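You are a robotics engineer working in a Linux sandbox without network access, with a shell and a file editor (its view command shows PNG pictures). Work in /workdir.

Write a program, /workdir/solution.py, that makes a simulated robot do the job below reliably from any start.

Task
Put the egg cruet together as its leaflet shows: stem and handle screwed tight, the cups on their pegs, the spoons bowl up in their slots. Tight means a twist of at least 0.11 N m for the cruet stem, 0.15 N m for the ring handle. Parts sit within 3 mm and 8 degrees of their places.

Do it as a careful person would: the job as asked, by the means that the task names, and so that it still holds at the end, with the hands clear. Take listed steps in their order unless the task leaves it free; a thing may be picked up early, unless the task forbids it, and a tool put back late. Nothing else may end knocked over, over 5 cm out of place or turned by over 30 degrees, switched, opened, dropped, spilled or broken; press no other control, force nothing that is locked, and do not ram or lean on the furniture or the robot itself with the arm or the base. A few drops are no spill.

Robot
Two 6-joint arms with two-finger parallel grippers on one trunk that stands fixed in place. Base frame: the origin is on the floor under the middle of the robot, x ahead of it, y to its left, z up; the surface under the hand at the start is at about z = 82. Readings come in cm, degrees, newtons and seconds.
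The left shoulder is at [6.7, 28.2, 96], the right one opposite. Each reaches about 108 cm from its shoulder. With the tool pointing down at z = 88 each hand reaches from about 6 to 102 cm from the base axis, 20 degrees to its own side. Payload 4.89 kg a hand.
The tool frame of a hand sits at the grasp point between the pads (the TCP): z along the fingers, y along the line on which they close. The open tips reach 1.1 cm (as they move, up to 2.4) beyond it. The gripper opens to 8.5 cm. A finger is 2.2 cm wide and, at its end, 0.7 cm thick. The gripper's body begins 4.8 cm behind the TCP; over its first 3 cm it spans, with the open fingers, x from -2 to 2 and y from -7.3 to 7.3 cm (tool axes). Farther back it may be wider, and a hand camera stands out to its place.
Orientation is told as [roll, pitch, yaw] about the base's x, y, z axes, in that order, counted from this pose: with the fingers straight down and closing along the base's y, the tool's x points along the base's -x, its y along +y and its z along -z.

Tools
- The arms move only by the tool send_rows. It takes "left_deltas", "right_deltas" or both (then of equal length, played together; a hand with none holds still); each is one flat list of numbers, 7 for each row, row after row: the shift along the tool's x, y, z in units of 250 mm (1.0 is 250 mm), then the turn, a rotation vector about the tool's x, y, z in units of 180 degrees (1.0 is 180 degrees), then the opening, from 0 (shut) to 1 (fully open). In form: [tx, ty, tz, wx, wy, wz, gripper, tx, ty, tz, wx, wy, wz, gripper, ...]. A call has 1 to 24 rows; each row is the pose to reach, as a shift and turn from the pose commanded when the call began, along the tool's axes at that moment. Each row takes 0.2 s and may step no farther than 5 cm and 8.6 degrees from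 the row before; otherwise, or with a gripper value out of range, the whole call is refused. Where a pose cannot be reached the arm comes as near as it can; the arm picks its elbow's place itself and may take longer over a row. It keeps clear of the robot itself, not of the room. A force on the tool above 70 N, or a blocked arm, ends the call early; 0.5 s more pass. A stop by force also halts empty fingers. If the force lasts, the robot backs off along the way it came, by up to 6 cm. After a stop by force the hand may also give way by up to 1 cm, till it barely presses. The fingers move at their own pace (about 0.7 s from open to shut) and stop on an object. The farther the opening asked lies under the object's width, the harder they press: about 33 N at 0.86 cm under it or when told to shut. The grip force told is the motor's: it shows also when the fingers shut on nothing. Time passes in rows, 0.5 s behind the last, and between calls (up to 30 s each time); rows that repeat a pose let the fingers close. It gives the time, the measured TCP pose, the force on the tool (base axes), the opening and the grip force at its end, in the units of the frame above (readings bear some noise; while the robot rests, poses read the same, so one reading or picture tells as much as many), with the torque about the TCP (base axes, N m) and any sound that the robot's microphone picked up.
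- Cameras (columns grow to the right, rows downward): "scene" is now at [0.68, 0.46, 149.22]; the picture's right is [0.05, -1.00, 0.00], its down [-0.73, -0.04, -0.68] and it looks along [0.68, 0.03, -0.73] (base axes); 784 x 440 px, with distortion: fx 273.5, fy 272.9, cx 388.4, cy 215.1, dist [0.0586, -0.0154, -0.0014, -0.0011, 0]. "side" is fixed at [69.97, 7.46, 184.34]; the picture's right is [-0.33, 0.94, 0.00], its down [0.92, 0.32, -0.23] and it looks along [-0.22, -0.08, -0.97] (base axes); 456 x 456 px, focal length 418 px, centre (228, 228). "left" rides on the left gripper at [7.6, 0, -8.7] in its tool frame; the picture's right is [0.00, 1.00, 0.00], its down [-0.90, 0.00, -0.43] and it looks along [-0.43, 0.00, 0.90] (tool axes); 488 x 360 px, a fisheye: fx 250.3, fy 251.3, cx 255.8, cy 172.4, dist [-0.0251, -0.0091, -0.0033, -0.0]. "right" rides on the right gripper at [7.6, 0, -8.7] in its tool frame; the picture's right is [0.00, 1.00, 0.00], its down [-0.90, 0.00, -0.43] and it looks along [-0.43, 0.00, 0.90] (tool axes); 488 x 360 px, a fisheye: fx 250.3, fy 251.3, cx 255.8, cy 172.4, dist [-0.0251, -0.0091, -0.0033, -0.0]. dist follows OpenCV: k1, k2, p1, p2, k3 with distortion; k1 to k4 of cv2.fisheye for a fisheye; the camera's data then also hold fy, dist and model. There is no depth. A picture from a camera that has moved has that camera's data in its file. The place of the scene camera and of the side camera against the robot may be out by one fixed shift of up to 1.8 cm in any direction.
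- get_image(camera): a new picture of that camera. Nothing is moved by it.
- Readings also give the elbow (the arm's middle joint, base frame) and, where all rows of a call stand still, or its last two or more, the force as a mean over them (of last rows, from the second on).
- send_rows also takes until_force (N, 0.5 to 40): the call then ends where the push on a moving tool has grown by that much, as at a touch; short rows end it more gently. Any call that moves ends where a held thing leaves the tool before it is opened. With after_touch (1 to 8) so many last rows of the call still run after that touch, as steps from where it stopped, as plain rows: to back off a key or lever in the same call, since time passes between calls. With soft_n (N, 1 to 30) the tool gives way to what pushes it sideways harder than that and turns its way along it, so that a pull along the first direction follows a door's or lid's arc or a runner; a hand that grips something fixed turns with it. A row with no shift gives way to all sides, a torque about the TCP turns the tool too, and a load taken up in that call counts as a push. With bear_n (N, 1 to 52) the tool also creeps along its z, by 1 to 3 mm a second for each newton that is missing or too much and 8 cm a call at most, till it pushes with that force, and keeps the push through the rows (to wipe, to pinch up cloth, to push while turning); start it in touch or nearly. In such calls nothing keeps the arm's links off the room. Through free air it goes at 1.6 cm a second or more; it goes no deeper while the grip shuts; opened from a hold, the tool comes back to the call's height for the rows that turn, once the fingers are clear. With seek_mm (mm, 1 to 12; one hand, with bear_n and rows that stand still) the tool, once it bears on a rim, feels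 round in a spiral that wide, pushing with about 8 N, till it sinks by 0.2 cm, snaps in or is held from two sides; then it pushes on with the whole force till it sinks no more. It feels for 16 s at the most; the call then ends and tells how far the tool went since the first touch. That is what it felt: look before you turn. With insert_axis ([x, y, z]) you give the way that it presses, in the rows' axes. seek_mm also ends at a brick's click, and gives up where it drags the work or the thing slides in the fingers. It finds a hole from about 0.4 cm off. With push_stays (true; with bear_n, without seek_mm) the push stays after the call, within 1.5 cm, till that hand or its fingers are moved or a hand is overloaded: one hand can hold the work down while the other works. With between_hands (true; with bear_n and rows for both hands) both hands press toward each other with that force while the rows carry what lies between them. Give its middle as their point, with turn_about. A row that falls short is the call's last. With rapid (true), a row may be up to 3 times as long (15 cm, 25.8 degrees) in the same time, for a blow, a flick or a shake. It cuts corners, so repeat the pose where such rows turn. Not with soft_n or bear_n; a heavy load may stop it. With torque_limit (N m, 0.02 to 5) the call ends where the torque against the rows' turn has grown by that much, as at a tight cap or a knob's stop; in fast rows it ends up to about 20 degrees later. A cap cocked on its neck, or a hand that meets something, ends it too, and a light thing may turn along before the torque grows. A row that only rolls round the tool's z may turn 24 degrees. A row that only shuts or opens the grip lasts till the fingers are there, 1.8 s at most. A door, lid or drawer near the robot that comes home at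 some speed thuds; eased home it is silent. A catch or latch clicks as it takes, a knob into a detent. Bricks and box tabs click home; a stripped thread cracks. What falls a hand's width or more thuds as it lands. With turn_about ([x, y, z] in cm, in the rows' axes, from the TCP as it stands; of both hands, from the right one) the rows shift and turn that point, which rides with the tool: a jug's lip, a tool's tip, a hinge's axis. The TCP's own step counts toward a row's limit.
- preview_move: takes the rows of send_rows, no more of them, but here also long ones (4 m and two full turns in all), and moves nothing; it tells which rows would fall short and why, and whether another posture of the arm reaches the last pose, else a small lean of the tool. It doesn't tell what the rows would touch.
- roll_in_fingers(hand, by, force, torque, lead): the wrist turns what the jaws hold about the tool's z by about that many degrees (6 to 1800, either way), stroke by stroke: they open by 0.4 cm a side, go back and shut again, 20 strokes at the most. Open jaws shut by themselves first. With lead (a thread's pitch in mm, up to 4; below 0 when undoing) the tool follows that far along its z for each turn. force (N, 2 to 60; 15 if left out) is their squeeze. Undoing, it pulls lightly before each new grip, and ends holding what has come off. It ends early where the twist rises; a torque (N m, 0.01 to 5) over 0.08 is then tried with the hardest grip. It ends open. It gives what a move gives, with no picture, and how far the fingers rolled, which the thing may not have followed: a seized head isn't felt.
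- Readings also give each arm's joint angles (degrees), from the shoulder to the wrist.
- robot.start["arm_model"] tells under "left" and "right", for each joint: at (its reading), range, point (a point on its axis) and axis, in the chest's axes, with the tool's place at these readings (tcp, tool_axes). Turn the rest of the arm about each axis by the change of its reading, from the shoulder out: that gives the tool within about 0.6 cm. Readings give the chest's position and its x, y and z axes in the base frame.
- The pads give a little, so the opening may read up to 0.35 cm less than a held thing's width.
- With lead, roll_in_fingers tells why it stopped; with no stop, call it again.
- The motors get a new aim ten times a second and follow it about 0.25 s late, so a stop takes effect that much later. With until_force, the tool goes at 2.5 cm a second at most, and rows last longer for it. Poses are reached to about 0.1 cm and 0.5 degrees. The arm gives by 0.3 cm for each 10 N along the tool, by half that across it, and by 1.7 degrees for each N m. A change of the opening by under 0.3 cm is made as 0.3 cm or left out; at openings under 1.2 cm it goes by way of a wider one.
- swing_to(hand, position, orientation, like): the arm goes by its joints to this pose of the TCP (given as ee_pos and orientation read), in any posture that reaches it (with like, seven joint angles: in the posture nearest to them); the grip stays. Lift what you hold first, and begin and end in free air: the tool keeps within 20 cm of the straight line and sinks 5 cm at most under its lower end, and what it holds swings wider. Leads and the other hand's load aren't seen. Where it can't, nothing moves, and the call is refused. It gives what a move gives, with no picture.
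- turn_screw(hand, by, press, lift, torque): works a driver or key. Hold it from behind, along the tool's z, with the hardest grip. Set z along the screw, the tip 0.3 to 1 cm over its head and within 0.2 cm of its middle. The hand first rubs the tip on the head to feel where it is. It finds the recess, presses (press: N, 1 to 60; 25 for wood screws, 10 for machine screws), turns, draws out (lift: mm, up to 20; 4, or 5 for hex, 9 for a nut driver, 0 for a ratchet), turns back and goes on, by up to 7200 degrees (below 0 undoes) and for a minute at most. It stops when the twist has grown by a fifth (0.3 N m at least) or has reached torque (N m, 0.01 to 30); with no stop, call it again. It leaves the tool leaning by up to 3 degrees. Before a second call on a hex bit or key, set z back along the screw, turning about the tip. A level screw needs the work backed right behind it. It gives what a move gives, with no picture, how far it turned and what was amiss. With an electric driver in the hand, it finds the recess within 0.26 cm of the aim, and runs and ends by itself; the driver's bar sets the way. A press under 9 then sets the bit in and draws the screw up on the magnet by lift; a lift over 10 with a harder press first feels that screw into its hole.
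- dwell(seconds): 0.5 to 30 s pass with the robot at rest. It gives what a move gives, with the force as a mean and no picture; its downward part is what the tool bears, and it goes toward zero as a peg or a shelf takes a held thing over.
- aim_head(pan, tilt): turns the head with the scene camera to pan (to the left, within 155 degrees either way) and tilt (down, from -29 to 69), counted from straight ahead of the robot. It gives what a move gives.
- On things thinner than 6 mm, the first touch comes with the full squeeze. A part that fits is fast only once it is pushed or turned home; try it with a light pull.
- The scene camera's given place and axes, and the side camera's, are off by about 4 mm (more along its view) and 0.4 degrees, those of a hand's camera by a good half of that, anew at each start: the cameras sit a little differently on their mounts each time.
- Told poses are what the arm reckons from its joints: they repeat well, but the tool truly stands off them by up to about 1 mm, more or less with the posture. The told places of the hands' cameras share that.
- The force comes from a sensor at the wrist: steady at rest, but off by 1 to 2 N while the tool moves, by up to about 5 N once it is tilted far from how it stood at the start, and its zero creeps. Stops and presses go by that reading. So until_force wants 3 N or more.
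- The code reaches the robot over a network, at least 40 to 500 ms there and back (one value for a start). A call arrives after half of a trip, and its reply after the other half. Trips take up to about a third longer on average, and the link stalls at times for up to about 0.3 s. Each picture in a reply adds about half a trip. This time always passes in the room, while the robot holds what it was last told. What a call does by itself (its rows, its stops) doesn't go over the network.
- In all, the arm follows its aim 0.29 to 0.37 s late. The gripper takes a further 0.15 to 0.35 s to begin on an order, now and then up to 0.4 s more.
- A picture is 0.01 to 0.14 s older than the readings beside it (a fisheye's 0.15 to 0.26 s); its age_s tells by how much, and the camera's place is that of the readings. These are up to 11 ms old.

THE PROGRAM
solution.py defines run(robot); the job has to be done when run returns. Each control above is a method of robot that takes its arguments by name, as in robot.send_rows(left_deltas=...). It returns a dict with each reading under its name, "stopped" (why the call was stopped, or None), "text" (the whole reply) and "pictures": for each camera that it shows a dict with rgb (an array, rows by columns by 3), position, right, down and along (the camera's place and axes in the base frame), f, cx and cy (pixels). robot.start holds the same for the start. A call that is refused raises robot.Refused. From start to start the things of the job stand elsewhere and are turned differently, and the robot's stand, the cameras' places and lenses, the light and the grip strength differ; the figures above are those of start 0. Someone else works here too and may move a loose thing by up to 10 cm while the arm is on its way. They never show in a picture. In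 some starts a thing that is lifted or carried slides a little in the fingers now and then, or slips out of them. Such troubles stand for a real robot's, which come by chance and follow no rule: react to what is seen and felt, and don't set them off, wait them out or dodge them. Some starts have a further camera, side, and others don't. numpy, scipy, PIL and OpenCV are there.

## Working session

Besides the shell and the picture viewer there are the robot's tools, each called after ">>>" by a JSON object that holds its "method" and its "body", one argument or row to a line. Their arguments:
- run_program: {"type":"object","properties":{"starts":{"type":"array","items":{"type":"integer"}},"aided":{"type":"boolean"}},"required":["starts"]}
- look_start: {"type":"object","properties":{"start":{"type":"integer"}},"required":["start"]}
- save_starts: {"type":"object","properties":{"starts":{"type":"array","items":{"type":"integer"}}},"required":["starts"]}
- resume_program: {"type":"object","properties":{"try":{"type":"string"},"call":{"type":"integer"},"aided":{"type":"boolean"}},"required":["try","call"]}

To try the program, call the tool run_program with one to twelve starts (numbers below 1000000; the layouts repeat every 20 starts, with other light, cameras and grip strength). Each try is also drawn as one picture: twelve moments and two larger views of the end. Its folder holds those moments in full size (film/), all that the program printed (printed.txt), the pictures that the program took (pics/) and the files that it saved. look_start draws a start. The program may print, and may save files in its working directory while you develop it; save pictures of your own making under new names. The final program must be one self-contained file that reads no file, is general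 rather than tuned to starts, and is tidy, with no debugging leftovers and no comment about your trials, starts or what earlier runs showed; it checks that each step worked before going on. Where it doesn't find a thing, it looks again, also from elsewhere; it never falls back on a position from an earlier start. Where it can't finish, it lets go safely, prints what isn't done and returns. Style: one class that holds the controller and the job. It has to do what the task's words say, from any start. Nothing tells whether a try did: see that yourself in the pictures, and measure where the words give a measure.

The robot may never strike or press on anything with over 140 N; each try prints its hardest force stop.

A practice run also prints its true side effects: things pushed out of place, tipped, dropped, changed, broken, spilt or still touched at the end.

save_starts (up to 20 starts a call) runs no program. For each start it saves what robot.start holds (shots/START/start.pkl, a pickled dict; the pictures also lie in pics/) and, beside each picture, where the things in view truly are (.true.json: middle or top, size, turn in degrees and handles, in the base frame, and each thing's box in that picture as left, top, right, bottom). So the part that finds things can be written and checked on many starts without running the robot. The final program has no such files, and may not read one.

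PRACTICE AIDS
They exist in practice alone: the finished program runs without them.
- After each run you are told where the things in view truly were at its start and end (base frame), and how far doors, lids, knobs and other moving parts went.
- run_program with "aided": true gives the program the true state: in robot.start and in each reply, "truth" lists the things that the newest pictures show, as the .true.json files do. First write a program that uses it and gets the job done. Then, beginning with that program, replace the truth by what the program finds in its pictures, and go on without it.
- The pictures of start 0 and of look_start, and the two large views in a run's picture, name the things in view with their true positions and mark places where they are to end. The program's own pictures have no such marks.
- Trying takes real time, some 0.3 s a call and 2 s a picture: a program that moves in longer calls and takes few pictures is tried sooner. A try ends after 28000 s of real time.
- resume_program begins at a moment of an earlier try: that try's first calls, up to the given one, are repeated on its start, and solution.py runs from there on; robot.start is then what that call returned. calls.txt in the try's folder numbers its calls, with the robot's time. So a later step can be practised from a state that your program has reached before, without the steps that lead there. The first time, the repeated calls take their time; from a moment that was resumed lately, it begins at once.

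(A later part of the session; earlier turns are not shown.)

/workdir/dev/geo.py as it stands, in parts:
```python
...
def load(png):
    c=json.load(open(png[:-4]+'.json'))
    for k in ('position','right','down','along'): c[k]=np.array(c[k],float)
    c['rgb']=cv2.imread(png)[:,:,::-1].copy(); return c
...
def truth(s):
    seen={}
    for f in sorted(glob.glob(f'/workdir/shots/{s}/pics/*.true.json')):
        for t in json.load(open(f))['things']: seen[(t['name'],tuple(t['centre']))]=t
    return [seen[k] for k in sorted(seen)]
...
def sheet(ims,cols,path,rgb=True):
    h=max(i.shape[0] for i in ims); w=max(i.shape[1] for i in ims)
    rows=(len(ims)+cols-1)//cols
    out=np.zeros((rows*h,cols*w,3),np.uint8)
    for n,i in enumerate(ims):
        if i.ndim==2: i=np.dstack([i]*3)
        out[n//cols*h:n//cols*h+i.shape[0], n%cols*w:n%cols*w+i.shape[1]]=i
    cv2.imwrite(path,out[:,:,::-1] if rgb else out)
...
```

```bash
cd /workdir/dev; cat p1_head.py p2_geom.py
```

```text
"""Puts the egg cruet together: stem, cups, spoon plate, collar, ring handle, spoons.

Lengths are in cm and angles in degrees. Parts are found by fitting their outlines to the pictures of the hand
cameras; a pose is a pair (point, rotation matrix).
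"""
from types import SimpleNamespace as Record

import cv2
import numpy as np
from scipy.optimize import least_squares
from scipy.spatial.transform import Rotation

HANDS = ("left", "right")
X, Y, Z = np.eye(3)
DOWN = np.diag([-1.0, 1.0, -1.0])
FULL_WIDTH = 8.5

# Straight edges of the open gripper as its own camera sees them (tool frame, from - to); the other finger mirrors them.
GRIPPER_EDGES = (
    (-1.164, 4.275, 1.186, -1.167, 4.275, -1.838), (0.794, 4.237, 1.137, -0.530, 4.222, 1.136),
    (0.977, 4.882, 1.077, 0.963, 4.319, 1.069), (0.650, 5.727, -1.973, 0.692, 5.692, -0.344),
    (1.550, 3.155, -4.605, 1.606, 2.284, -5.635), (1.680, 3.061, -6.653, 1.657, 4.053, -5.502),
    (-1.262, 6.259, -3.843, -1.341, 6.015, -6.160), (1.104, 7.199, -7.062, 1.148, 7.544, -4.091),
    (0.999, 1.419, -4.776, 0.989, 0.936, -4.769), (0.972, 0.715, -4.783, 0.988, 0.206, -4.930),
    (0.610, 6.646, -3.097, 0.713, 6.111, -2.993))


# ---------------------------------------------------------------- geometry

def unit(v):
    v = np.asarray(v, float)
    return v / (np.linalg.norm(v, axis=-1, keepdims=True) + 1e-12)


def turn(axis, degrees):
    return Rotation.from_rotvec(unit(axis) * np.radians(degrees)).as_matrix()


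def upright(yaw=0.0):
    """The tool pointing straight down."""
    return turn(Z, yaw) @ DOWN


def heading(yaw):
    return np.array([np.cos(np.radians(yaw)), np.sin(np.radians(yaw)), 0.0])


def bearing(v):
    return np.degrees(np.arctan2(v[1], v[0]))


def wrap(angle, period=360.0):
    return (angle + period / 2) % period - period / 2


def angle_between(a, b):
    return np.degrees(np.arccos(np.clip(unit(a) @ unit(b), -1, 1)))


def aligning(a, b):
    """The smallest rotation that takes direction a to direction b."""
    return turn(np.cross(a, b), angle_between(a, b))


def flat(v):
    return np.array([v[0], v[1], 0.0])


def at_height(v, z):
    return np.array([v[0], v[1], z])


def apart(a, b):
    return float(np.hypot(a[0] - b[0], a[1] - b[1]))


def tip_reach(width):
    """How far the finger tips stand beyond the TCP at this opening."""
    return np.sqrt(5.75 ** 2 - (width / 2 - 0.57) ** 2) - 3.3


# ---------------------------------------------------------------- pictures

def project(view, points):
    """Pixels of points, for a fisheye or a plain lens."""
    x, y, z = np.moveaxis((points - view.position) @ view.axes, -1, 0)
    k = view.dist
    if view.fisheye:
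        r = np.hypot(x, y) + 1e-9
        t = np.arctan2(r, z)
        t2 = t * t
        s = t * (1 + t2 * (k[0] + t2 * (k[1] + t2 * (k[2] + t2 * k[3])))) / r
        u, v = x * s, y * s
    else:
        z = np.maximum(z, 1e-3)
        x, y = np.clip(x / z, -2, 2), np.clip(y / z, -2, 2)
        r2 = x * x + y * y
        s = 1 + r2 * (k[0] + r2 * (k[1] + r2 * k[4]))
        u = x * s + 2 * k[2] * x * y + k[3] * (r2 + 2 * x * x)
        v = y * s + k[2] * (r2 + 2 * y * y) + 2 * k[3] * x * y
    return np.stack([u, v], -1) * view.focal + view.centre


def project_edges(view, points, tangents):
    """Pixels of edge points, and the edges' unit normals in the picture."""
    pixels = project(view, points)
    along = unit(project(view, points + 0.01 * tangents) - pixels)
    return pixels, np.stack([-along[..., 1], along[..., 0]], -1)


def sample(image, pixels):
    """The image at a two-dimensional array of pixels; zero outside it."""
    return cv2.remap(image, pixels.astype(np.float32), None, cv2.INTER_LINEAR)


def edge_field(rgb, blur=0.7, floor=1.5):
    """Edge strength against the local contrast, as a vector at twice the gradient's angle."""
    image = cv2.GaussianBlur(rgb.astype(np.float32), (0, 0), blur)
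    gx = cv2.Scharr(image, cv2.CV_32F, 1, 0, scale=1 / 32)
    gy = cv2.Scharr(image, cv2.CV_32F, 0, 1, scale=1 / 32)
    xx, xy, yy = (gx * gx).mean(2), (gx * gy).mean(2), (gy * gy).mean(2)
    energy = xx + yy + 1e-9
    gain = 1 / (np.sqrt(energy) * (np.sqrt(cv2.GaussianBlur(energy, (0, 0), 3.0)) + floor))
    return np.dstack([(xx - yy) * gain, 2 * xy * gain])


def response(field, normals):
    """How strongly samples of an edge field show edges with these normals."""
    nx, ny = normals[..., 0], normals[..., 1]
    return field[..., 0] * (nx * nx - ny * ny) + field[..., 1] * 2 * nx * ny


def make_view(picture):
    axes = np.array([picture["right"], picture["down"], picture["along"]], float).T
    return Record(rgb=picture["rgb"], position=np.array(picture["position"], float),
                  axes=Rotation.from_matrix(axes).as_matrix(), fisheye=picture.get("model") == "fisheye",
                  focal=np.array([picture["f"], picture.get("fy", picture["f"])]),
                  centre=np.array([picture["cx"], picture["cy"]]), dist=np.array(picture.get("dist", np.zeros(5))),
                  valid=np.ones(picture["rgb"].shape[:2], np.float32), field=edge_field(picture["rgb"]))


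def moved(view, position, axes):
    return Record(**{**vars(view), "position": position, "axes": axes})


def calibrate_mount(view):
    """Where a hand camera truly sits, from the open gripper's outline in its picture.

    The view is given in the tool's frame. Returns the view at its true place and the share of the outline that fits.
    """
    points, tangents, sides = [], [], []
    for edge in np.reshape(GRIPPER_EDGES, (-1, 2, 3)):
        for side in (1, -1):
            a, b = edge * [1, side, 1]
            count = int(np.clip(np.linalg.norm(b - a) * 6, 4, 12))
            points += list(np.linspace(a, b, count))
            tangents += [b - a] * count
            sides += [side] * count
    points, tangents, sides = np.array(points), np.array(tangents), np.array(sides)[:, None]
    grey = cv2.GaussianBlur(view.rgb.astype(np.float32).mean(2), (0, 0), 0.8)
    rows = np.arange(len(points))[:, None]

    def mounted(x):
        return moved(view, view.position + x[:3], view.axes @ Rotation.from_rotvec(x[3:6], degrees=True).as_matrix())

    def outline(x):
        pixels, normals = project_edges(mounted(x), points, tangents)
        return pixels + normals * sides * (x[6] - 1.0), normals * sides

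    def misfit(x, seen):
        pixels, normals = outline(x)
        return ((seen - pixels) * normals).sum(1)

    x = np.zeros(7)
    for span, spread in ((24, 6.0), (12, 3.0), (6, 1.5), (3, 0.5), (2, 0.3)):
        pixels, normals = outline(x)
        steps = np.arange(-span - 2, span + 2.01, 0.25)
        inner, before, after = (sample(grey, pixels[:, None] + normals[:, None] * (steps + d)[:, None])
                                for d in (-2.5, -0.75, 0.75))
        rise = after - before
        near = np.clip((rise / (inner + 15)).argmax(1)[:, None] + np.arange(-2, 7), 0, len(steps) - 1)
        peak = near[rows, rise[rows, near].argmax(1)[:, None]]
        near = np.clip(peak + np.arange(-5, 6), 0, len(steps) - 1)
        weight = np.maximum(rise[rows, near] - 0.6 * rise[rows, peak], 0) + 1e-9
        seen = pixels + normals * ((weight * steps[near]).sum(1) / weight.sum(1))[:, None]
        good = rise[rows, peak][:, 0] > 12
        x = least_squares(lambda x: np.r_[misfit(x, seen)[good], x * spread], x, f_scale=spread,
                          loss="soft_l1" if spread > 1 else "cauchy").x
    return mounted(x), float(np.mean(good & (np.abs(misfit(x, seen)) < 0.6)))


def gripper_boxes(width):
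    """The gripper at this opening as convex bodies, each given by its corners in the tool's frame."""
    pad, tip = width / 2, tip_reach(width)
    knuckle = tip - 4.7
    shapes = [(1.1, [(pad, tip), (pad + 0.7, tip), (pad + 1.5, tip - 3.8), (pad, tip - 3.8)]),
              (1.85, [(pad + 0.1, knuckle + 0.6), (pad + 1.4, knuckle + 0.6), (2.0, -8.3), (0.7, -7.3)]),
              (1.35, [(pad + 1.0, knuckle + 0.7), (pad + 3.3, knuckle + 0.5), (pad + 3.4, knuckle - 1.0),
                      (pad / 3 + 5.6, -8.5), (3.0, -8.5)])]
    bodies = [np.array([(x, side * y, z) for x in (-half, half) for y, z in corners])
              for half, corners in shapes for side in (1, -1)]
    return bodies + [np.array([(x, y, z) for x in (-1.8, 1.8) for y in (-2.6, 2.6) for z in (-4.8, -8.5)])]


def open_area(view, width):
    """The part of a hand camera's picture (the view in the tool's frame) that shows the room."""
    hidden = np.zeros(view.rgb.shape[:2], np.uint8)
    for corners in gripper_boxes(width):
        edges = np.linspace(corners[:, None], corners[None], 5).reshape(-1, 3)
        cv2.fillConvexPoly(hidden, cv2.convexHull(np.round(project(view, edges)).astype(np.int32)), 1)
    v, u = np.indices(hidden.shape)
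    hidden[np.hypot(u - view.centre[0], v - view.centre[1]) > 0.97 * view.focal[0]] = 1
    return 1.0 - cv2.dilate(hidden, np.ones((5, 5))).astype(np.float32)
```

```bash
cd /workdir/dev; cat p3_shape.py p4_parts.py off.py t1.py lib0.py mk.sh
```

```text
# ---------------------------------------------------------------- shapes and their outlines

def lathe(profile, rims, at=(0, 0, 0), smooth=True):
    """A turned body about z. Its profile (radius, height) runs from below, round the outside, to the top."""
    profile = np.array(profile, float)
    low, grain = profile[:, 1].min(), 0.025
    solid = np.zeros((int(np.ptp(profile[:, 1]) / grain) + 2, int(profile[:, 0].max() / grain) + 2), np.uint8)
    cv2.fillPoly(solid, [np.round((profile - [0, low]) / grain).astype(np.int32)], 1)
    solid = cv2.erode(np.pad(solid, 1), np.ones((3, 3)))[1:-1, 1:-1]
    return Record(profile=profile, rims=rims, at=np.array(at, float), solid=solid, low=low, grain=grain, smooth=smooth)


def circle(radius, count):
    a = np.linspace(0, 2 * np.pi, count, endpoint=False)
    return radius * np.c_[np.cos(a), np.sin(a), 0 * a], np.c_[-np.sin(a), np.cos(a), 0 * a]


def strokes(lines, step):
    """Points and tangents along straight lines, each given by its two ends."""
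    points, tangents = [], []
    for a, b in np.array(lines, float):
        count = max(1, int(round(np.linalg.norm(b - a) / step)))
        points += [a + (b - a) * (i + 0.5) / count for i in range(count)]
        tangents += [unit(b - a)] * count
    return np.array(points), np.array(tangents)


def shape(bodies=(), lines=(), ring=None, step=0.2):
    """A part: turned bodies, sharp straight edges, and a round ring in the xz plane (height, radius, half thickness)."""
    return Record(bodies=bodies, lines=strokes(lines, step / 2) if len(lines) else None, ring=ring, step=step)


def outline(part, eye):
    """Points and tangents of the edges that an eye at this place in the part's frame sees."""
    found = [part.lines] if part.lines else []
    for body in part.bodies:
        for radius, height in body.rims:
            points, tangents = circle(radius, int(np.clip(2 * np.pi * radius / part.step, 12, 120)))
            found.append((points + body.at + height * Z, tangents))
        if body.smooth:
            ends = np.insert(body.profile, 1, 0, axis=1)
            points, slopes = strokes(np.stack([ends[:-1], ends[1:]], 1), part.step)
            points, slopes = points[slopes[:, 2] > 0.1], slopes[slopes[:, 2] > 0.1]
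            sight = eye - body.at
            cos = (points[:, 0] + slopes[:, 0] / slopes[:, 2] * (sight[2] - points[:, 2])) / (apart(sight, 0 * Z) + 1e-9)
            points, slopes, cos = (a[np.abs(cos) < 0.97] for a in (points, slopes, cos))
            for side in (1, -1):
                a = np.radians(bearing(sight)) + side * np.arccos(cos)
                out = np.c_[np.cos(a), np.sin(a), 0 * a]
                found.append((body.at + out * points[:, :1] + Z * points[:, 2:], out * slopes[:, :1] + Z * slopes[:, 2:]))
    if part.ring:
        height, radius, half = part.ring
        points, tangents = (a[:, [0, 2, 1]] for a in circle(radius, int(2 * np.pi * radius / part.step)))
        points = points + height * Z
        across = np.cross(tangents, unit(eye - points))
        clear = np.linalg.norm(across, axis=1) > 0.4
        found += [((points + side * half * unit(across))[clear], tangents[clear]) for side in (1, -1)]
    points, tangents = (np.vstack(a) for a in zip(*found))
    probes = points[:, None] + unit(eye - points)[:, None] * np.geomspace(0.08, 9.0, 40)[:, None]
    seen = np.ones(len(points), bool)
    for body in part.bodies:
        q = probes - body.at
        cell = np.stack([np.maximum(np.hypot(q[..., 0], q[..., 1]), 2 * body.grain), q[..., 2] - body.low], -1)
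        seen &= ~sample(body.solid, cell / body.grain).any(1)
    return points[seen], tangents[seen]


def shift(direction, reach):
    """A freedom for fit: a shift of up to this far."""
    return np.r_[unit(direction) * reach, 0, 0, 0]


def swing(axis, degrees, about=(0, 0, 0)):
    """A freedom for fit: a turn of up to this much, about a point given from the pose's own."""
    w = unit(axis) * np.radians(degrees)
    return np.r_[-np.cross(w, about), w]


def match(views, part, pose):
    """How well each view shows the part's outline at this pose, and how many of its points it could show."""
    scores, counts = [], []
    for view in views:
        points, tangents = outline(part, (view.position - pose[0]) @ pose[1])
        pixels, normals = project_edges(view, pose[0] + points @ pose[1].T, tangents @ pose[1].T)
        counts.append(sample(view.valid, pixels[None]).sum())
        scores.append(np.maximum(response(sample(view.field, pixels[None])[0], normals), -0.2).sum() / (counts[-1] + 5))
    return np.array(scores), np.array(counts)


def fit(views, part, pose, freedoms, scales=(1.0, 0.3, 0.1)):
    """The pose within these freedoms at which the part's outline best meets the views' edges, and its score."""
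    point, axes = pose
    freedoms = np.array(freedoms)
    dice = np.random.default_rng(0)
    for scale in scales:
        pixels, normals, slopes = [], [], []
        for view in views:
            points, tangents = outline(part, (view.position - point) @ axes)
            arms = points @ axes.T
            pixel, normal = project_edges(view, point + arms, tangents @ axes.T)
            steps = freedoms[:, None, :3] + np.cross(freedoms[:, None, 3:], arms)
            pixels.append(pixel)
            normals.append(normal)
            slopes.append(((project(view, point + arms + 0.01 * steps) - pixel) * normal).sum(-1) * 100 * scale)
        slopes = np.hstack(slopes)
        span = np.clip(np.abs(slopes).sum(0).max(), 2.0, 45.0)
        offsets = np.linspace(-span, span, 2 * int(min(4 * span, 50)) + 1)
        table = np.vstack([response(sample(view.field, pixel[:, None] + normal[:, None] * offsets[:, None]), normal[:, None])
                           for view, pixel, normal in zip(views, pixels, normals)])
        table = np.maximum(table, -0.2).astype(np.float32)
        rows = np.arange(len(table), dtype=np.float32)
        best, spread = np.zeros(len(freedoms)), np.full(len(freedoms), 0.6)
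        for count in (150 * len(freedoms), 120, 80, 60, 60):
            trials = np.clip(best + spread * dice.standard_normal((count, len(freedoms))), -1, 1)
            trials[0] = best
            columns = (trials @ slopes + span) / (offsets[1] - offsets[0])
            worth = sample(table, np.stack([columns, np.broadcast_to(rows, columns.shape)], -1)).sum(1)
            elite = trials[np.argsort(-worth)[:8]]
            best, spread = elite[0], np.maximum(np.sqrt(((elite - elite[0]) ** 2).mean(0)), 0.3 * spread)
        step = best * scale @ freedoms
        point, axes = point + step[:3], Rotation.from_rotvec(step[3:]).as_matrix() @ axes
    scores, counts = match(views, part, (point, axes))
    return (point, axes), float(scores @ counts / (counts.sum() + 1e-9))


def plan_maps(views, middle, half, grain=0.15):
    """Returns a function that gives, for a height, the views' edges laid on that level plane and averaged."""
    xs, ys = (middle[i] + np.arange(-half[i], half[i], grain) for i in (0, 1))
    cache = {}

    def level(z):
        if z not in cache:
            grid = np.stack(np.broadcast_arrays(xs[None], ys[:, None], z), -1)
            total, weights = 0.0, 0.3
            for view in views:
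                pixels = project(view, grid)
                weight = cv2.erode(sample(view.valid, pixels), np.ones((3, 3))) * unit(view.position - grid)[..., 2] ** 2
                total = total + edge_field(sample(view.rgb, pixels), 0.8, 2.0) * weight[..., None]
                weights = weights + weight
            cache[z] = cv2.GaussianBlur((total / weights[..., None]).astype(np.float32), (0, 0), 0.7)
        return cache[z]

    return Record(level=level, xs=xs, ys=ys, grain=grain)


def search(maps, part, rests, count, gap):
    """The likeliest poses of a part, among these ways to rest (height, rotation), at least a gap apart."""
    best = np.full((len(maps.ys), len(maps.xs)), -9.0, np.float32)
    which = np.zeros(best.shape, int)
    for index, (z, axes) in enumerate(rests):
        points, tangents = (a @ axes.T for a in outline(part, (40 * Z + 0.01 * X) @ axes))
        points, tangents = points[np.abs(tangents[:, 2]) < 0.5], unit(tangents[np.abs(tangents[:, 2]) < 0.5, :2])
        levels = np.round((points[:, 2] + z) / 0.6) * 0.6
        cells = np.round(points[:, :2] / maps.grain).astype(int)
        size = np.abs(cells).max()
        total = np.zeros_like(best)
        for height in np.unique(levels):
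            here = levels == height
            tx, ty = tangents[here].T
            for channel, weights in enumerate((ty * ty - tx * tx, -2 * tx * ty)):
                kernel = np.zeros((2 * size + 1,) * 2, np.float32)
                np.add.at(kernel, (cells[here, 1] + size, cells[here, 0] + size), weights / len(points))
                total += cv2.filter2D(maps.level(round(height, 1))[..., channel], -1, kernel, borderType=cv2.BORDER_CONSTANT)
        which[total > best] = index
        best = np.maximum(best, total)
    poses = []
    for _ in range(count):
        j, i = np.unravel_index(best.argmax(), best.shape)
        z, axes = rests[which[j, i]]
        poses.append(((np.array([maps.xs[i], maps.ys[j], z]), axes), float(best[j, i])))
        cv2.circle(best, (int(i), int(j)), int(gap / maps.grain), -9.0, -1)
    return poses


# ---------------------------------------------------------------- the parts

PEG_CIRCLE, PEG_HEIGHT, BOSS_HEIGHT, STUD_TOP = 6.8, 1.0, 1.25, 2.3
BASE_DISC = shape([lathe([(0, -1), (9.0, -1), (9.0, 0), (0, 0)], [(9.0, 0.0)], smooth=False)])
BASE_BOSS = lathe([(0, 0), (2.0, 0), (1.0, BOSS_HEIGHT), (0.3, BOSS_HEIGHT), (0.3, STUD_TOP), (0, STUD_TOP)],
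                  [(2.0, 0.0), (1.0, BOSS_HEIGHT), (0.3, STUD_TOP)])
BASE_PEGS = [lathe([(0, 0), (0.35, 0), (0.35, PEG_HEIGHT), (0, PEG_HEIGHT)], [(0.35, 0.0), (0.35, PEG_HEIGHT)],
                   PEG_CIRCLE * heading(60 * i)) for i in range(6)]
BASE = shape([*BASE_DISC.bodies, BASE_BOSS, *BASE_PEGS], step=0.15)

"""offline helpers on top of the solution parts"""
import glob, json, pickle, os, sys, time
import geo
from geo import sheet, start, truth, load
for f in sorted(glob.glob('/workdir/dev/p[1-4]_*.py')): exec(compile(open(f).read(),f,'exec'))
np.set_printoptions(suppress=True,precision=2,linewidth=200)
A0=np.array([[0,1,0],[-0.9028,0,-0.4301],[-0.4301,0,0.9028]]).T; A0/=np.linalg.norm(A0,axis=0)
TOLD={'left':np.array([7.5665,.0992,-8.5307]),'right':np.array([7.5688,.1203,-8.785])}
def cal_views(pics,hand,calpics=None,widths=None):
    V=[make_view(p) for p in pics]; calpics=calpics or pics
    v=moved(V[0],TOLD[hand],A0); v.rgb=np.median([p['rgb'] for p in calpics],0)
    m,q=calibrate_mount(v); out=[]
    for i,w in enumerate(V):
        R=w.axes@A0.T; p=w.position-R@TOLD[hand]; w=moved(w,p+R@m.position,R@m.axes); w.valid=open_area(m,8.5 if widths is None else widths[i]); w.field=w.field*w.valid[...,None]; w.tool=(p,R); out.append(w)
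    return out
def run_views(run,hand,skip=1):
    fs=sorted(glob.glob(f'/workdir/runs/{run}/pics/*{hand}.png')); P=[load(f) for f in fs]
    return cal_views(P[skip:],hand,P)
def draw(view,part,pose,half=None,size=400,dots=True,centre=None):
    pts,_=outline(part,(view.position-pose[0])@pose[1]); u=project(view,pose[0]+pts@pose[1].T)
    c=(u.max(0)+u.min(0))/2 if centre is None else project(view,centre); half=half or (np.ptp(u,axis=0).max()/2+8); k=size/(2*half)
    im=cv2.warpAffine(view.rgb,np.array([[k,0,size/2-k*c[0]],[0,k,size/2-k*c[1]]]),(size,size),flags=cv2.INTER_CUBIC)
    if dots:
        for p in (u-c)*k+size/2: cv2.circle(im,(int(round(p[0])),int(round(p[1]))),1,(0,255,255),-1)
    return im
def label(im,t): cv2.putText(im,str(t),(3,14),0,0.5,(255,0,255),1); return im
from off import *
import off
ctr={0:[61.45,-2.4],5:[60.75,-7.6],9:[64.5,-5.3]}
S=[]
for s in (0,5,9):
    for h in ('left','right'):
        V=cal_views([pickle.load(open(f,'rb')) for f in sorted(glob.glob(f'../runs/007_start{s}/{h}_*.pkl'))],h)
        t=time.time()
        pose,sc=fit(V,BASE_DISC,(np.r_[ctr[s],83.3],np.eye(3)),[shift(X,1),shift(Y,1),shift(Z,.5)])
        pose,sc=max((fit(V,BASE,(pose[0],turn(Z,a)),[swing(Z,5)],(1,)) for a in range(0,60,10)),key=lambda r:r[1])
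        pose,sc=fit(V,BASE,pose,[shift(X,.2),shift(Y,.2),shift(Z,.3),swing(Z,2)])
        print(s,h,pose[0],bearing(pose[1][:,0]),sc,time.time()-t); S.append((V,pose))
pickle.dump(S,open('S.pkl','wb'))
def tot(part): return np.mean([match([v for v in V if v.position[2]<105],part,p)[0].mean() for V,p in S])
def pegs(R,r,h0,h1): return shape([lathe([(0,h0),(r,h0),(r,h1),(0,h1)],[(r,h0),(r,h1)],R*heading(60*i)) for i in range(6)],step=.15)
print('R',[(R,round(tot(pegs(R,.35,0,1)),3)) for R in (6.7,6.75,6.8,6.85,6.9)])
print('r',[(R,round(tot(pegs(6.8,R,0,1)),3)) for R in (.25,.3,.35,.4)])
print('h1',[(R,round(tot(pegs(6.8,.3,0,R)),3)) for R in (.7,.8,.9,1,1.1,1.2)])
for r in (.25,.3,1,1.05,1.95,2.0,8.9,8.95,9): print(r,[(round(h,2),round(tot(shape([lathe([(0,h-.1),(r,h-.1),(r,h),(0,h)],[(r,h)],smooth=False)],step=.1)),2)) for h in np.arange(-.2,.25,.1)+(2.3 if r<.5 else 1.2 if r<1.5 else 0)])
V,p=S[2]; V2,p2=S[5]
sheet([draw(V[5],BASE,p,size=900),draw(V2[4],BASE,p2,size=900)],2,'../v/a.png')
import numpy as np, cv2, pickle
from scipy.spatial.transform import Rotation as Rot
R0=np.diag([-1.,1.,-1.])
def rpy(r=0,p=0,y=0): return Rot.from_euler('xyz',[r,p,y],degrees=True).as_matrix()@R0
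CAM=np.array([7.6,0,-8.7])
class B:
    def __init__(s,robot):
        s.r=robot; s.st=dict(robot.start); s.g={h:min(1,robot.start[h+'_gripper_width']/8.5) for h in ('left','right')}; s.n=0
    def take(s,o):
        s.st.update(o); s.last=o; return o
    def pos(s,h): return np.array(s.st[h+'_ee_pos'],float)
    def rot(s,h): return rpy(*s.st[h+'_orientation'])
    def rows(s,h,poses,**kw):
        p,R=s.pos(h),s.rot(h); out=[]
        for P,Q,g in poses:
            out+=list(R.T@(P-p)/25)+list(Rot.from_matrix(R.T@Q).as_rotvec()/np.pi)+[g]
            s.g[h]=g
        return s.take(s.r.send_rows(**{h+'_deltas':[float(v) for v in out]},**kw))
    def move(s,h,P=None,Q=None,g=None,step=4.0,ang=8.0,hold=0,**kw):
        P=s.pos(h) if P is None else np.array(P,float); Q=s.rot(h) if Q is None else Q; g=s.g[h] if g is None else g
        while True:
            p,R=s.pos(h),s.rot(h); w=Rot.from_matrix(R.T@Q).as_rotvec()
            n=max(1,int(np.ceil(max(np.linalg.norm(P-p)/step,np.degrees(np.linalg.norm(w))/ang))))
            poses=[(p+(P-p)*i/n,R@Rot.from_rotvec(w*i/n).as_matrix(),g) for i in range(1,n+1)]
            poses+=[poses[-1]]*hold
            o=s.rows(h,poses[:24],**kw)
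            if o['stopped']: print('stopped',o['stopped'])
            if n<=24 or o['stopped']: return o
            if np.linalg.norm(s.pos(h)-p)<0.05 and np.abs(s.rot(h)-R).max()<0.01: return o
    def grip(s,h,cm): return s.move(h,g=cm/8.5)
    def cam_at(s,h,target,dist,Q,g=None,ax=(-0.43,0,0.903)):
        c=np.array(target,float)-Q@np.array(ax)*dist
        return s.move(h,c-Q@CAM,Q,g,hold=2)
    def shot(s,cam,name=None):
        o=s.take(s.r.get_image(camera=cam)); p=o['pictures'][cam]
        if name: pickle.dump(dict(p,state={k:v for k,v in s.st.items() if k not in('pictures','text')}),open(name+'.pkl','wb'))
        return p
    def show(s,h,tag=''):
        st=s.st; print(tag,'t',st['t'],h,st[h+'_ee_pos'],st[h+'_orientation'],'F',st[h+'_wrist_force'],'T',st[h+'_ft_torque'],'w',st[h+'_gripper_width'],st[h+'_grasp_force'],st['stopped'])
#!/bin/bash
# mk.sh files... : concatenate into solution.py
cd /workdir/dev; cat "$@" | grep -v '^from geo' > ../solution.py
```

View /workdir/v/a.png

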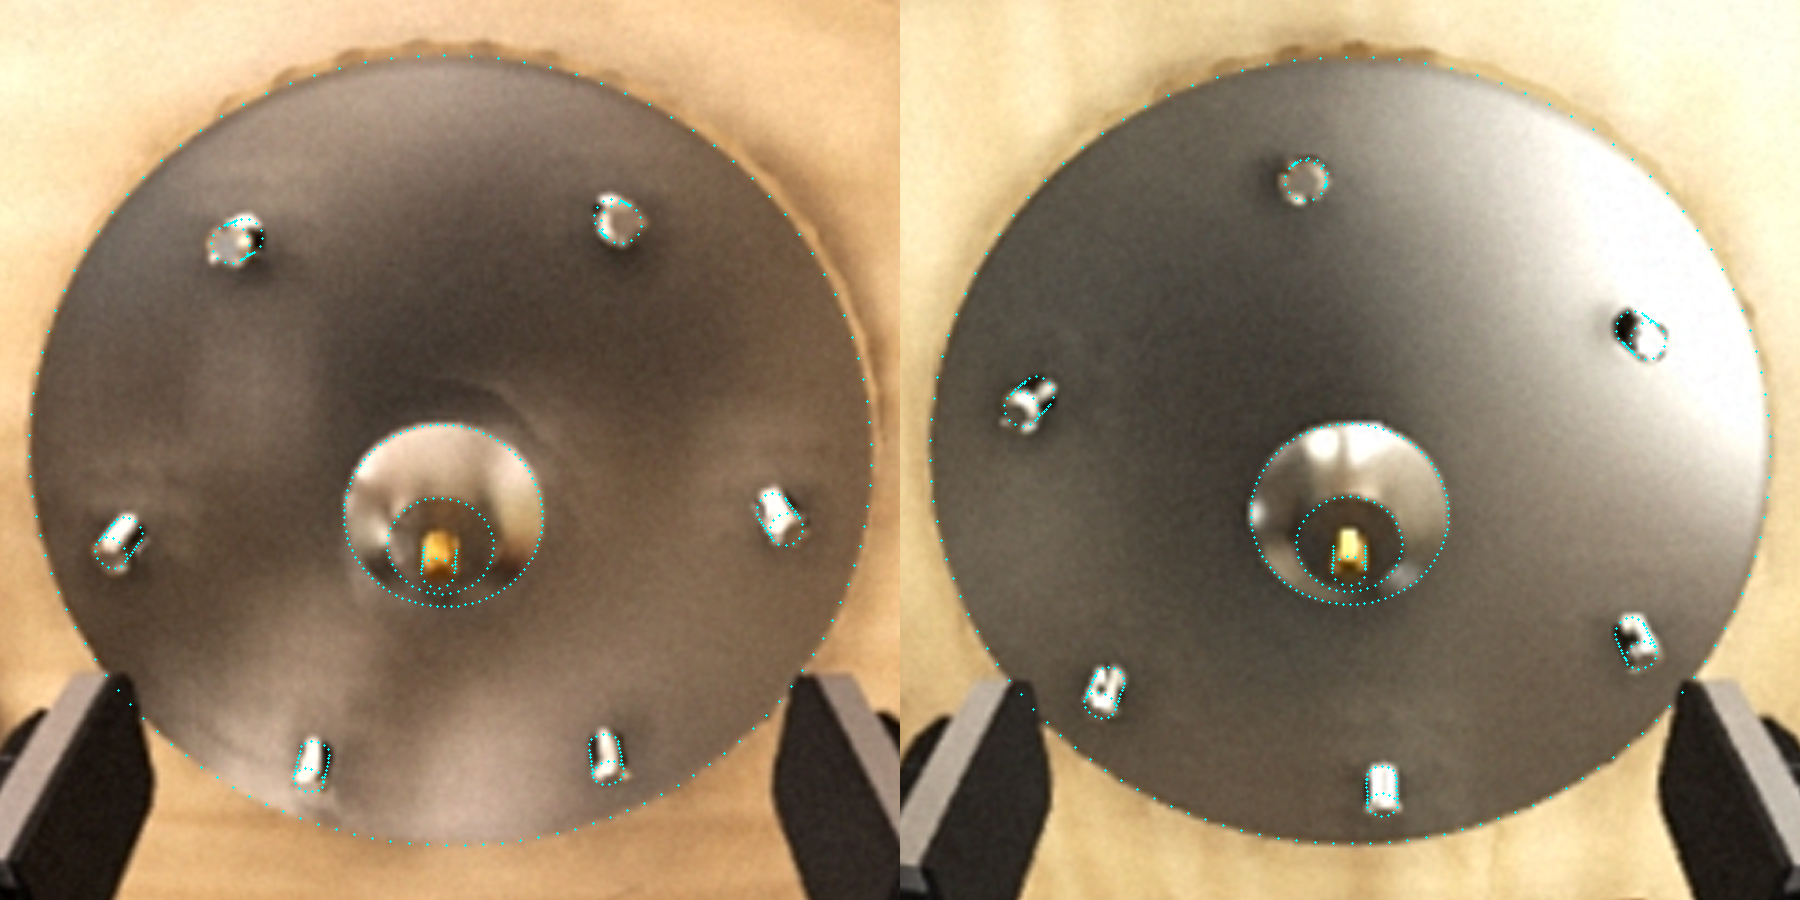

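```bash
cd /workdir; cat dev/geo.py; cat dev/geo0.py dev/ring0.py dev/e4.py; ls runs; ls runs/004_start9/pics | head -50; ls v
```

```text
import numpy as np, cv2, json, pickle, glob, os
from scipy.spatial.transform import Rotation as Rot
def project(c, P):
    P=np.asarray(P,float); d=P-np.asarray(c['position'])
    x,y,z=d@np.asarray(c['right']),d@np.asarray(c['down']),d@np.asarray(c['along'])
    k=c.get('dist'); m=c.get('model')
    if m=='fisheye':
        r=np.hypot(x,y)+1e-12; t=np.arctan2(r,z); t2=t*t
        s=t*(1+t2*(k[0]+t2*(k[1]+t2*(k[2]+t2*k[3]))))/r
        u,v=x*s,y*s
    else:
        u,v=x/z,y/z
        if k is not None:
            r2=u*u+v*v; g=1+r2*(k[0]+r2*(k[1]+r2*k[4]))
            u,v=u*g+2*k[2]*u*v+k[3]*(r2+2*u*u), v*g+k[2]*(r2+2*v*v)+2*k[3]*u*v
    return np.stack([c['cx']+c['f']*u, c['cy']+c.get('fy',c['f'])*v],-1)
def ray(c, px):
    px=np.asarray(px,float)
    u=(px[...,0]-c['cx'])/c['f']; v=(px[...,1]-c['cy'])/c.get('fy',c['f'])
    k=c.get('dist'); m=c.get('model')
    if m=='fisheye':
        rd=np.hypot(u,v)+1e-12; t=rd.copy()
        for _ in range(12):
            t2=t*t; t=rd/(1+t2*(k[0]+t2*(k[1]+t2*(k[2]+t2*k[3]))))
        x,y,z=u/rd*np.sin(t),v/rd*np.sin(t),np.cos(t)
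    else:
        x,y=u.copy(),v.copy()
        if k is not None:
            for _ in range(20):
                r2=x*x+y*y; g=1+r2*(k[0]+r2*(k[1]+r2*k[4]))
                x,y=(u-2*k[2]*x*y-k[3]*(r2+2*x*x))/g,(v-k[2]*(r2+2*y*y)-2*k[3]*x*y)/g
        z=np.ones_like(x)
    d=x[...,None]*np.asarray(c['right'])+y[...,None]*np.asarray(c['down'])+z[...,None]*np.asarray(c['along'])
    return d/np.linalg.norm(d,axis=-1,keepdims=True)
def onz(c,px,z):
    d=ray(c,px); p=np.asarray(c['position'])
    return p+d*((z-p[2])/d[...,2])[...,None]
def tri(obs):
    A=np.zeros((3,3)); b=np.zeros(3)
    for c,px in obs:
        d=ray(c,px); M=np.eye(3)-np.outer(d,d); A+=M; b+=M@np.asarray(c['position'])
    return np.linalg.solve(A,b)
def load(png):
    c=json.load(open(png[:-4]+'.json'))
    for k in ('position','right','down','along'): c[k]=np.array(c[k],float)
    c['rgb']=cv2.imread(png)[:,:,::-1].copy(); return c
def start(s): return pickle.load(open(f'/workdir/shots/{s}/start.pkl','rb'))
def truth(s):
    seen={}
    for f in sorted(glob.glob(f'/workdir/shots/{s}/pics/*.true.json')):
        for t in json.load(open(f))['things']: seen[(t['name'],tuple(t['centre']))]=t
    return [seen[k] for k in sorted(seen)]
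def ortho(c,x0,x1,y0,y1,z,ppc=20):
    xs=np.arange(x1,x0,-1/ppc); ys=np.arange(y1,y0,-1/ppc)
    X,Y=np.meshgrid(xs,ys,indexing='ij')
    uv=project(c,np.stack([X,Y,np.full_like(X,z)],-1)).astype(np.float32)
    return cv2.remap(c['rgb'],uv[...,0],uv[...,1],cv2.INTER_CUBIC)
def sheet(ims,cols,path,rgb=True):
    h=max(i.shape[0] for i in ims); w=max(i.shape[1] for i in ims)
    rows=(len(ims)+cols-1)//cols
    out=np.zeros((rows*h,cols*w,3),np.uint8)
    for n,i in enumerate(ims):
        if i.ndim==2: i=np.dstack([i]*3)
        out[n//cols*h:n//cols*h+i.shape[0], n%cols*w:n%cols*w+i.shape[1]]=i
    cv2.imwrite(path,out[:,:,::-1] if rgb else out)
def plane(c,o,ex,ey,w,h,ppc=60,grid=1.0):
    """picture of the plane through o; ex to the right, ey up; w,h = (min,max)"""
    xs=np.arange(w[0],w[1],1/ppc); ys=np.arange(h[1],h[0],-1/ppc)
    X,Y=np.meshgrid(xs,ys)
    uv=project(c,np.asarray(o,float)+X[...,None]*np.asarray(ex,float)+Y[...,None]*np.asarray(ey,float)).astype(np.float32)
    im=cv2.remap(c['rgb'],uv[...,0],uv[...,1],cv2.INTER_CUBIC)
    if grid:
        for x in np.arange(np.ceil(w[0]/grid)*grid,w[1],grid):
            for y in np.arange(np.ceil(h[0]/grid)*grid,h[1],grid):
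                cv2.drawMarker(im,(int(round((x-w[0])*ppc)),int(round((h[1]-y)*ppc))),(255,0,0) if x==0 or y==0 else (0,160,255),cv2.MARKER_CROSS,5,1)
        for y in np.arange(np.ceil(h[0]),h[1]): cv2.putText(im,'%d'%y,(0,int((h[1]-y)*ppc)),0,0.4,(255,0,255),1)
    return im
def facing(c,p):
    d=np.asarray(p,float)-c['position']; d[2]=0; d/=np.linalg.norm(d); return np.array([d[1],-d[0],0])
import numpy as np, cv2, json, pickle, glob, os
from scipy.spatial.transform import Rotation as Rot
def project(c, P):
    P=np.asarray(P,float); d=P-np.asarray(c['position'])
    x,y,z=d@np.asarray(c['right']),d@np.asarray(c['down']),d@np.asarray(c['along'])
    k=c.get('dist'); m=c.get('model')
    if m=='fisheye':
        r=np.hypot(x,y)+1e-12; t=np.arctan2(r,z); t2=t*t
        s=t*(1+t2*(k[0]+t2*(k[1]+t2*(k[2]+t2*k[3]))))/r
        u,v=x*s,y*s
    else:
        u,v=x/z,y/z
        if k is not None:
            r2=u*u+v*v; g=1+r2*(k[0]+r2*(k[1]+r2*k[4]))
            u,v=u*g+2*k[2]*u*v+k[3]*(r2+2*u*u), v*g+k[2]*(r2+2*v*v)+2*k[3]*u*v
    return np.stack([c['cx']+c['f']*u, c['cy']+c.get('fy',c['f'])*v],-1)
def ray(c, px):
    px=np.asarray(px,float)
    u=(px[...,0]-c['cx'])/c['f']; v=(px[...,1]-c['cy'])/c.get('fy',c['f'])
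    k=c.get('dist'); m=c.get('model')
    if m=='fisheye':
        rd=np.hypot(u,v)+1e-12; t=rd.copy()
        for _ in range(12):
            t2=t*t; t=rd/(1+t2*(k[0]+t2*(k[1]+t2*(k[2]+t2*k[3]))))
        x,y,z=u/rd*np.sin(t),v/rd*np.sin(t),np.cos(t)
    else:
        x,y=u.copy(),v.copy()
        if k is not None:
            for _ in range(20):
                r2=x*x+y*y; g=1+r2*(k[0]+r2*(k[1]+r2*k[4]))
                x,y=(u-2*k[2]*x*y-k[3]*(r2+2*x*x))/g,(v-k[2]*(r2+2*y*y)-2*k[3]*x*y)/g
        z=np.ones_like(x)
    d=x[...,None]*np.asarray(c['right'])+y[...,None]*np.asarray(c['down'])+z[...,None]*np.asarray(c['along'])
    return d/np.linalg.norm(d,axis=-1,keepdims=True)
def onz(c,px,z):
    d=ray(c,px); p=np.asarray(c['position'])
    return p+d*((z-p[2])/d[...,2])[...,None]
from geo import *
def field(rgb,sig=1.0,eps=0.012):
    im=cv2.GaussianBlur(np.log(rgb.astype(np.float32)+25),(0,0),sig)
    gx=cv2.Sobel(im,cv2.CV_32F,1,0,scale=1/8); gy=cv2.Sobel(im,cv2.CV_32F,0,1,scale=1/8)
    a=(gx*gx).mean(2); b=(gx*gy).mean(2); c=(gy*gy).mean(2); e=a+c+1e-12
    m=1/(np.sqrt(e)*(np.sqrt(cv2.GaussianBlur(e,(0,0),3))+eps))
    return (a-c)*m,2*b*m
def ringmap(c,xs,ys,z,r,step):
    X,Y=np.meshgrid(xs,ys)
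    uv=project(c,np.stack([X,Y,np.full_like(X,z)],-1)).astype(np.float32)
    im=cv2.remap(c['rgb'],uv[...,0],uv[...,1],cv2.INTER_LINEAR,borderMode=cv2.BORDER_REPLICATE)
    A,Bq=field(im)
    n=int(r/step)+4; u,v=np.meshgrid(np.arange(-n,n+1),np.arange(-n,n+1))
    w=np.exp(-0.5*((np.hypot(u,v)-r/step)/1.0)**2); w/=w.sum(); ph=2*np.arctan2(v,u)
    return cv2.filter2D(A,-1,w*np.cos(ph))+cv2.filter2D(Bq,-1,w*np.sin(ph))
def find_base(pics):
    step=0.3; xs=np.arange(25,110,step); ys=np.arange(-70,60,step); tot=0
    for k in ('scene','left','right'):
        tot=tot+cv2.GaussianBlur(cv2.dilate(ringmap(pics[k],xs,ys,83.2,9.0,step),np.ones((5,5))),(0,0),1)
    j,i=np.unravel_index(tot.argmax(),tot.shape); return np.array([xs[i],ys[j],0])
def run(robot):
    b=B(robot); c=find_base(robot.start['pictures'])
    b.move('right',c+[-10,-45,112]); n=0; f=open('log.txt','w')
    for h,sg in (('left',1),('right',-1)):
        for z,yaws in ((102,(0,90,-180,-90)),(92,(-90,-180,90,0))):
            for yaw in yaws:
                y=yaw*sg
                cur=b.st[h+'_orientation'][2]*sg
                if cur>135: cur-=360
                for a in np.linspace(cur,yaw,int(abs(cur-yaw)//100)+2)[1:]: b.move(h,c+[0,0,z],rpy(0,0,a*sg))
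                if n<3:
                    for k in range(4):
                        p=b.shot(h); print(b.st['t'],p['position'],p['right'],p['along'],b.st[h+'_ee_pos'],b.st[h+'_orientation'],file=f)
                        b.take(robot.dwell(seconds=0.5))
                b.take(robot.dwell(seconds=1.0)); b.shot(h,'%s_%d'%(h,n)); n+=1
        b.move(h,c+[0,0,104],rpy(0,0,0))
        b.move(h,c+[-10,45*sg,112],rpy(0,0,0))
    f.close()
002_start11
003_start0
004_start9
005_start1
005_start11
005_start14
005_start3
005_start8
007_start0
007_start5
007_start9
000_left.json
000_left.png
000_right.json
000_right.png
000_scene.json
000_scene.png
000_side.json
000_side.png
005_left.json
005_left.png
007_left.json
007_left.png
009_left.json
009_left.png
013_left.json
013_left.png
017_left.json
017_left.png
019_left.json
019_left.png
023_left.json
023_left.png
027_left.json
027_left.png
029_left.json
029_left.png
034_left.json
034_left.png
038_right.json
038_right.png
041_right.json
041_right.png
045_right.json
045_right.png
a.png
b.png
scenes0.png
scenes12.png
scenes18.png
scenes6.png
```

```bash
cd /workdir/dev; cat > t2.py <<'E'
from off import *
fs=sorted(glob.glob('../runs/005_start8/pics/*left.png'))[1:]
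fr=sorted(glob.glob('../runs/005_start8/pics/*right.png'))[1:]
print(len(fs),len(fr))
sheet([load(f)['rgb'] for f in fs[:6]+fr[:6]],4,'../v/a.png')
for t in truth(8): print(t['name'],t['centre'],t['size'],t['yaw'],t.get('tilt'),t.get('foot_top_z'))
E
python3 t2.py; cat e3.py | tail -30
```

```text
9 9
cruet stem [51.8, 28.5, 88.6] [2.1, 2.1, 11.5] -88.0 0 [82.9, 94.4]
egg spoon [61.4, 27.9, 88.6] [2.0, 0.4, 10.1] -88.0 0 [83.6, 93.7]
egg spoon [61.5, 23.9, 88.6] [2.0, 0.4, 10.1] -88.0 0 [83.6, 93.7]
egg spoon [61.7, 20.0, 88.6] [2.0, 0.4, 10.1] -88.0 0 [83.6, 93.7]
egg spoon [61.9, 16.0, 88.6] [2.0, 0.4, 10.1] -88.0 0 [83.6, 93.7]
egg spoon [62.0, 12.0, 88.6] [2.0, 0.4, 10.1] -88.0 0 [83.6, 93.7]
egg spoon [62.2, 8.0, 88.6] [2.0, 0.4, 10.1] -88.0 0 [83.6, 93.7]
gilt collar [53.3, 24.4, 83.6] [2.1, 2.0, 1.4] 77.0 0 [82.9, 84.3]
plated egg cup [59.9, -26.4, 85.6] [4.2, 4.0, 5.2] -88.0 0 [83.0, 88.2]
plated egg cup [60.1, -47.4, 84.6] [4.2, 4.0, 5.2] -164.0 0 [82.0, 87.2]
plated egg cup [60.5, -41.6, 85.6] [4.2, 4.0, 5.2] -88.0 0 [83.0, 88.2]
plated egg cup [63.7, -47.6, 83.9] [4.2, 4.0, 5.2] -178.0 83 [81.6, 86.2]
plated egg cup [65.9, -26.2, 85.6] [4.2, 4.0, 5.2] -88.0 0 [83.0, 88.2]
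plated egg cup [66.2, -33.8, 85.6] [4.2, 4.0, 5.2] -88.0 0 [83.0, 88.2]
ring handle [52.0, 19.8, 83.8] [4.2, 1.9, 5.8] -1.0 89 [82.2, 85.5]
slotted spoon plate [53.3, 9.4, 83.7] [9.6, 9.5, 1.6] -88.0 0 [82.9, 84.5]
def find_base(pics):
    step=0.3; xs=np.arange(25,110,step); ys=np.arange(-70,60,step); tot=0
    for k in ('scene','left','right'):
        tot=tot+cv2.GaussianBlur(cv2.dilate(ringmap(pics[k],xs,ys,83.2,9.0,step),np.ones((5,5))),(0,0),1)
    j,i=np.unravel_index(tot.argmax(),tot.shape); return np.array([xs[i],ys[j],0])
def run(robot):
    b=B(robot); c=find_base(robot.start['pictures']); print(c)
    b.move('right',c+[-10,-45,112])
    for h,sg in (('left',1),('right',-1)):
        for dx,dy,z,yaw in ((-4,32,104,0),(-4,20,102,-50),(-6,10,104,-110),(0,0,100,-50),(3,0,97,0),(-2,8,102,55),(-3,26,104,115),(2,26,102,55),(-8,24,102,0)):
            b.move(h,c+[dx,dy*sg,z],rpy(0,0,yaw*sg),hold=2); b.r.get_image(camera=h)
            print(h,yaw*sg,b.st[h+'_joint angles'],b.st[h+'_ee_pos'],b.st[h+'_orientation'])
        b.move(h,c+[-10,45*sg,112],rpy(0,0,0))
```

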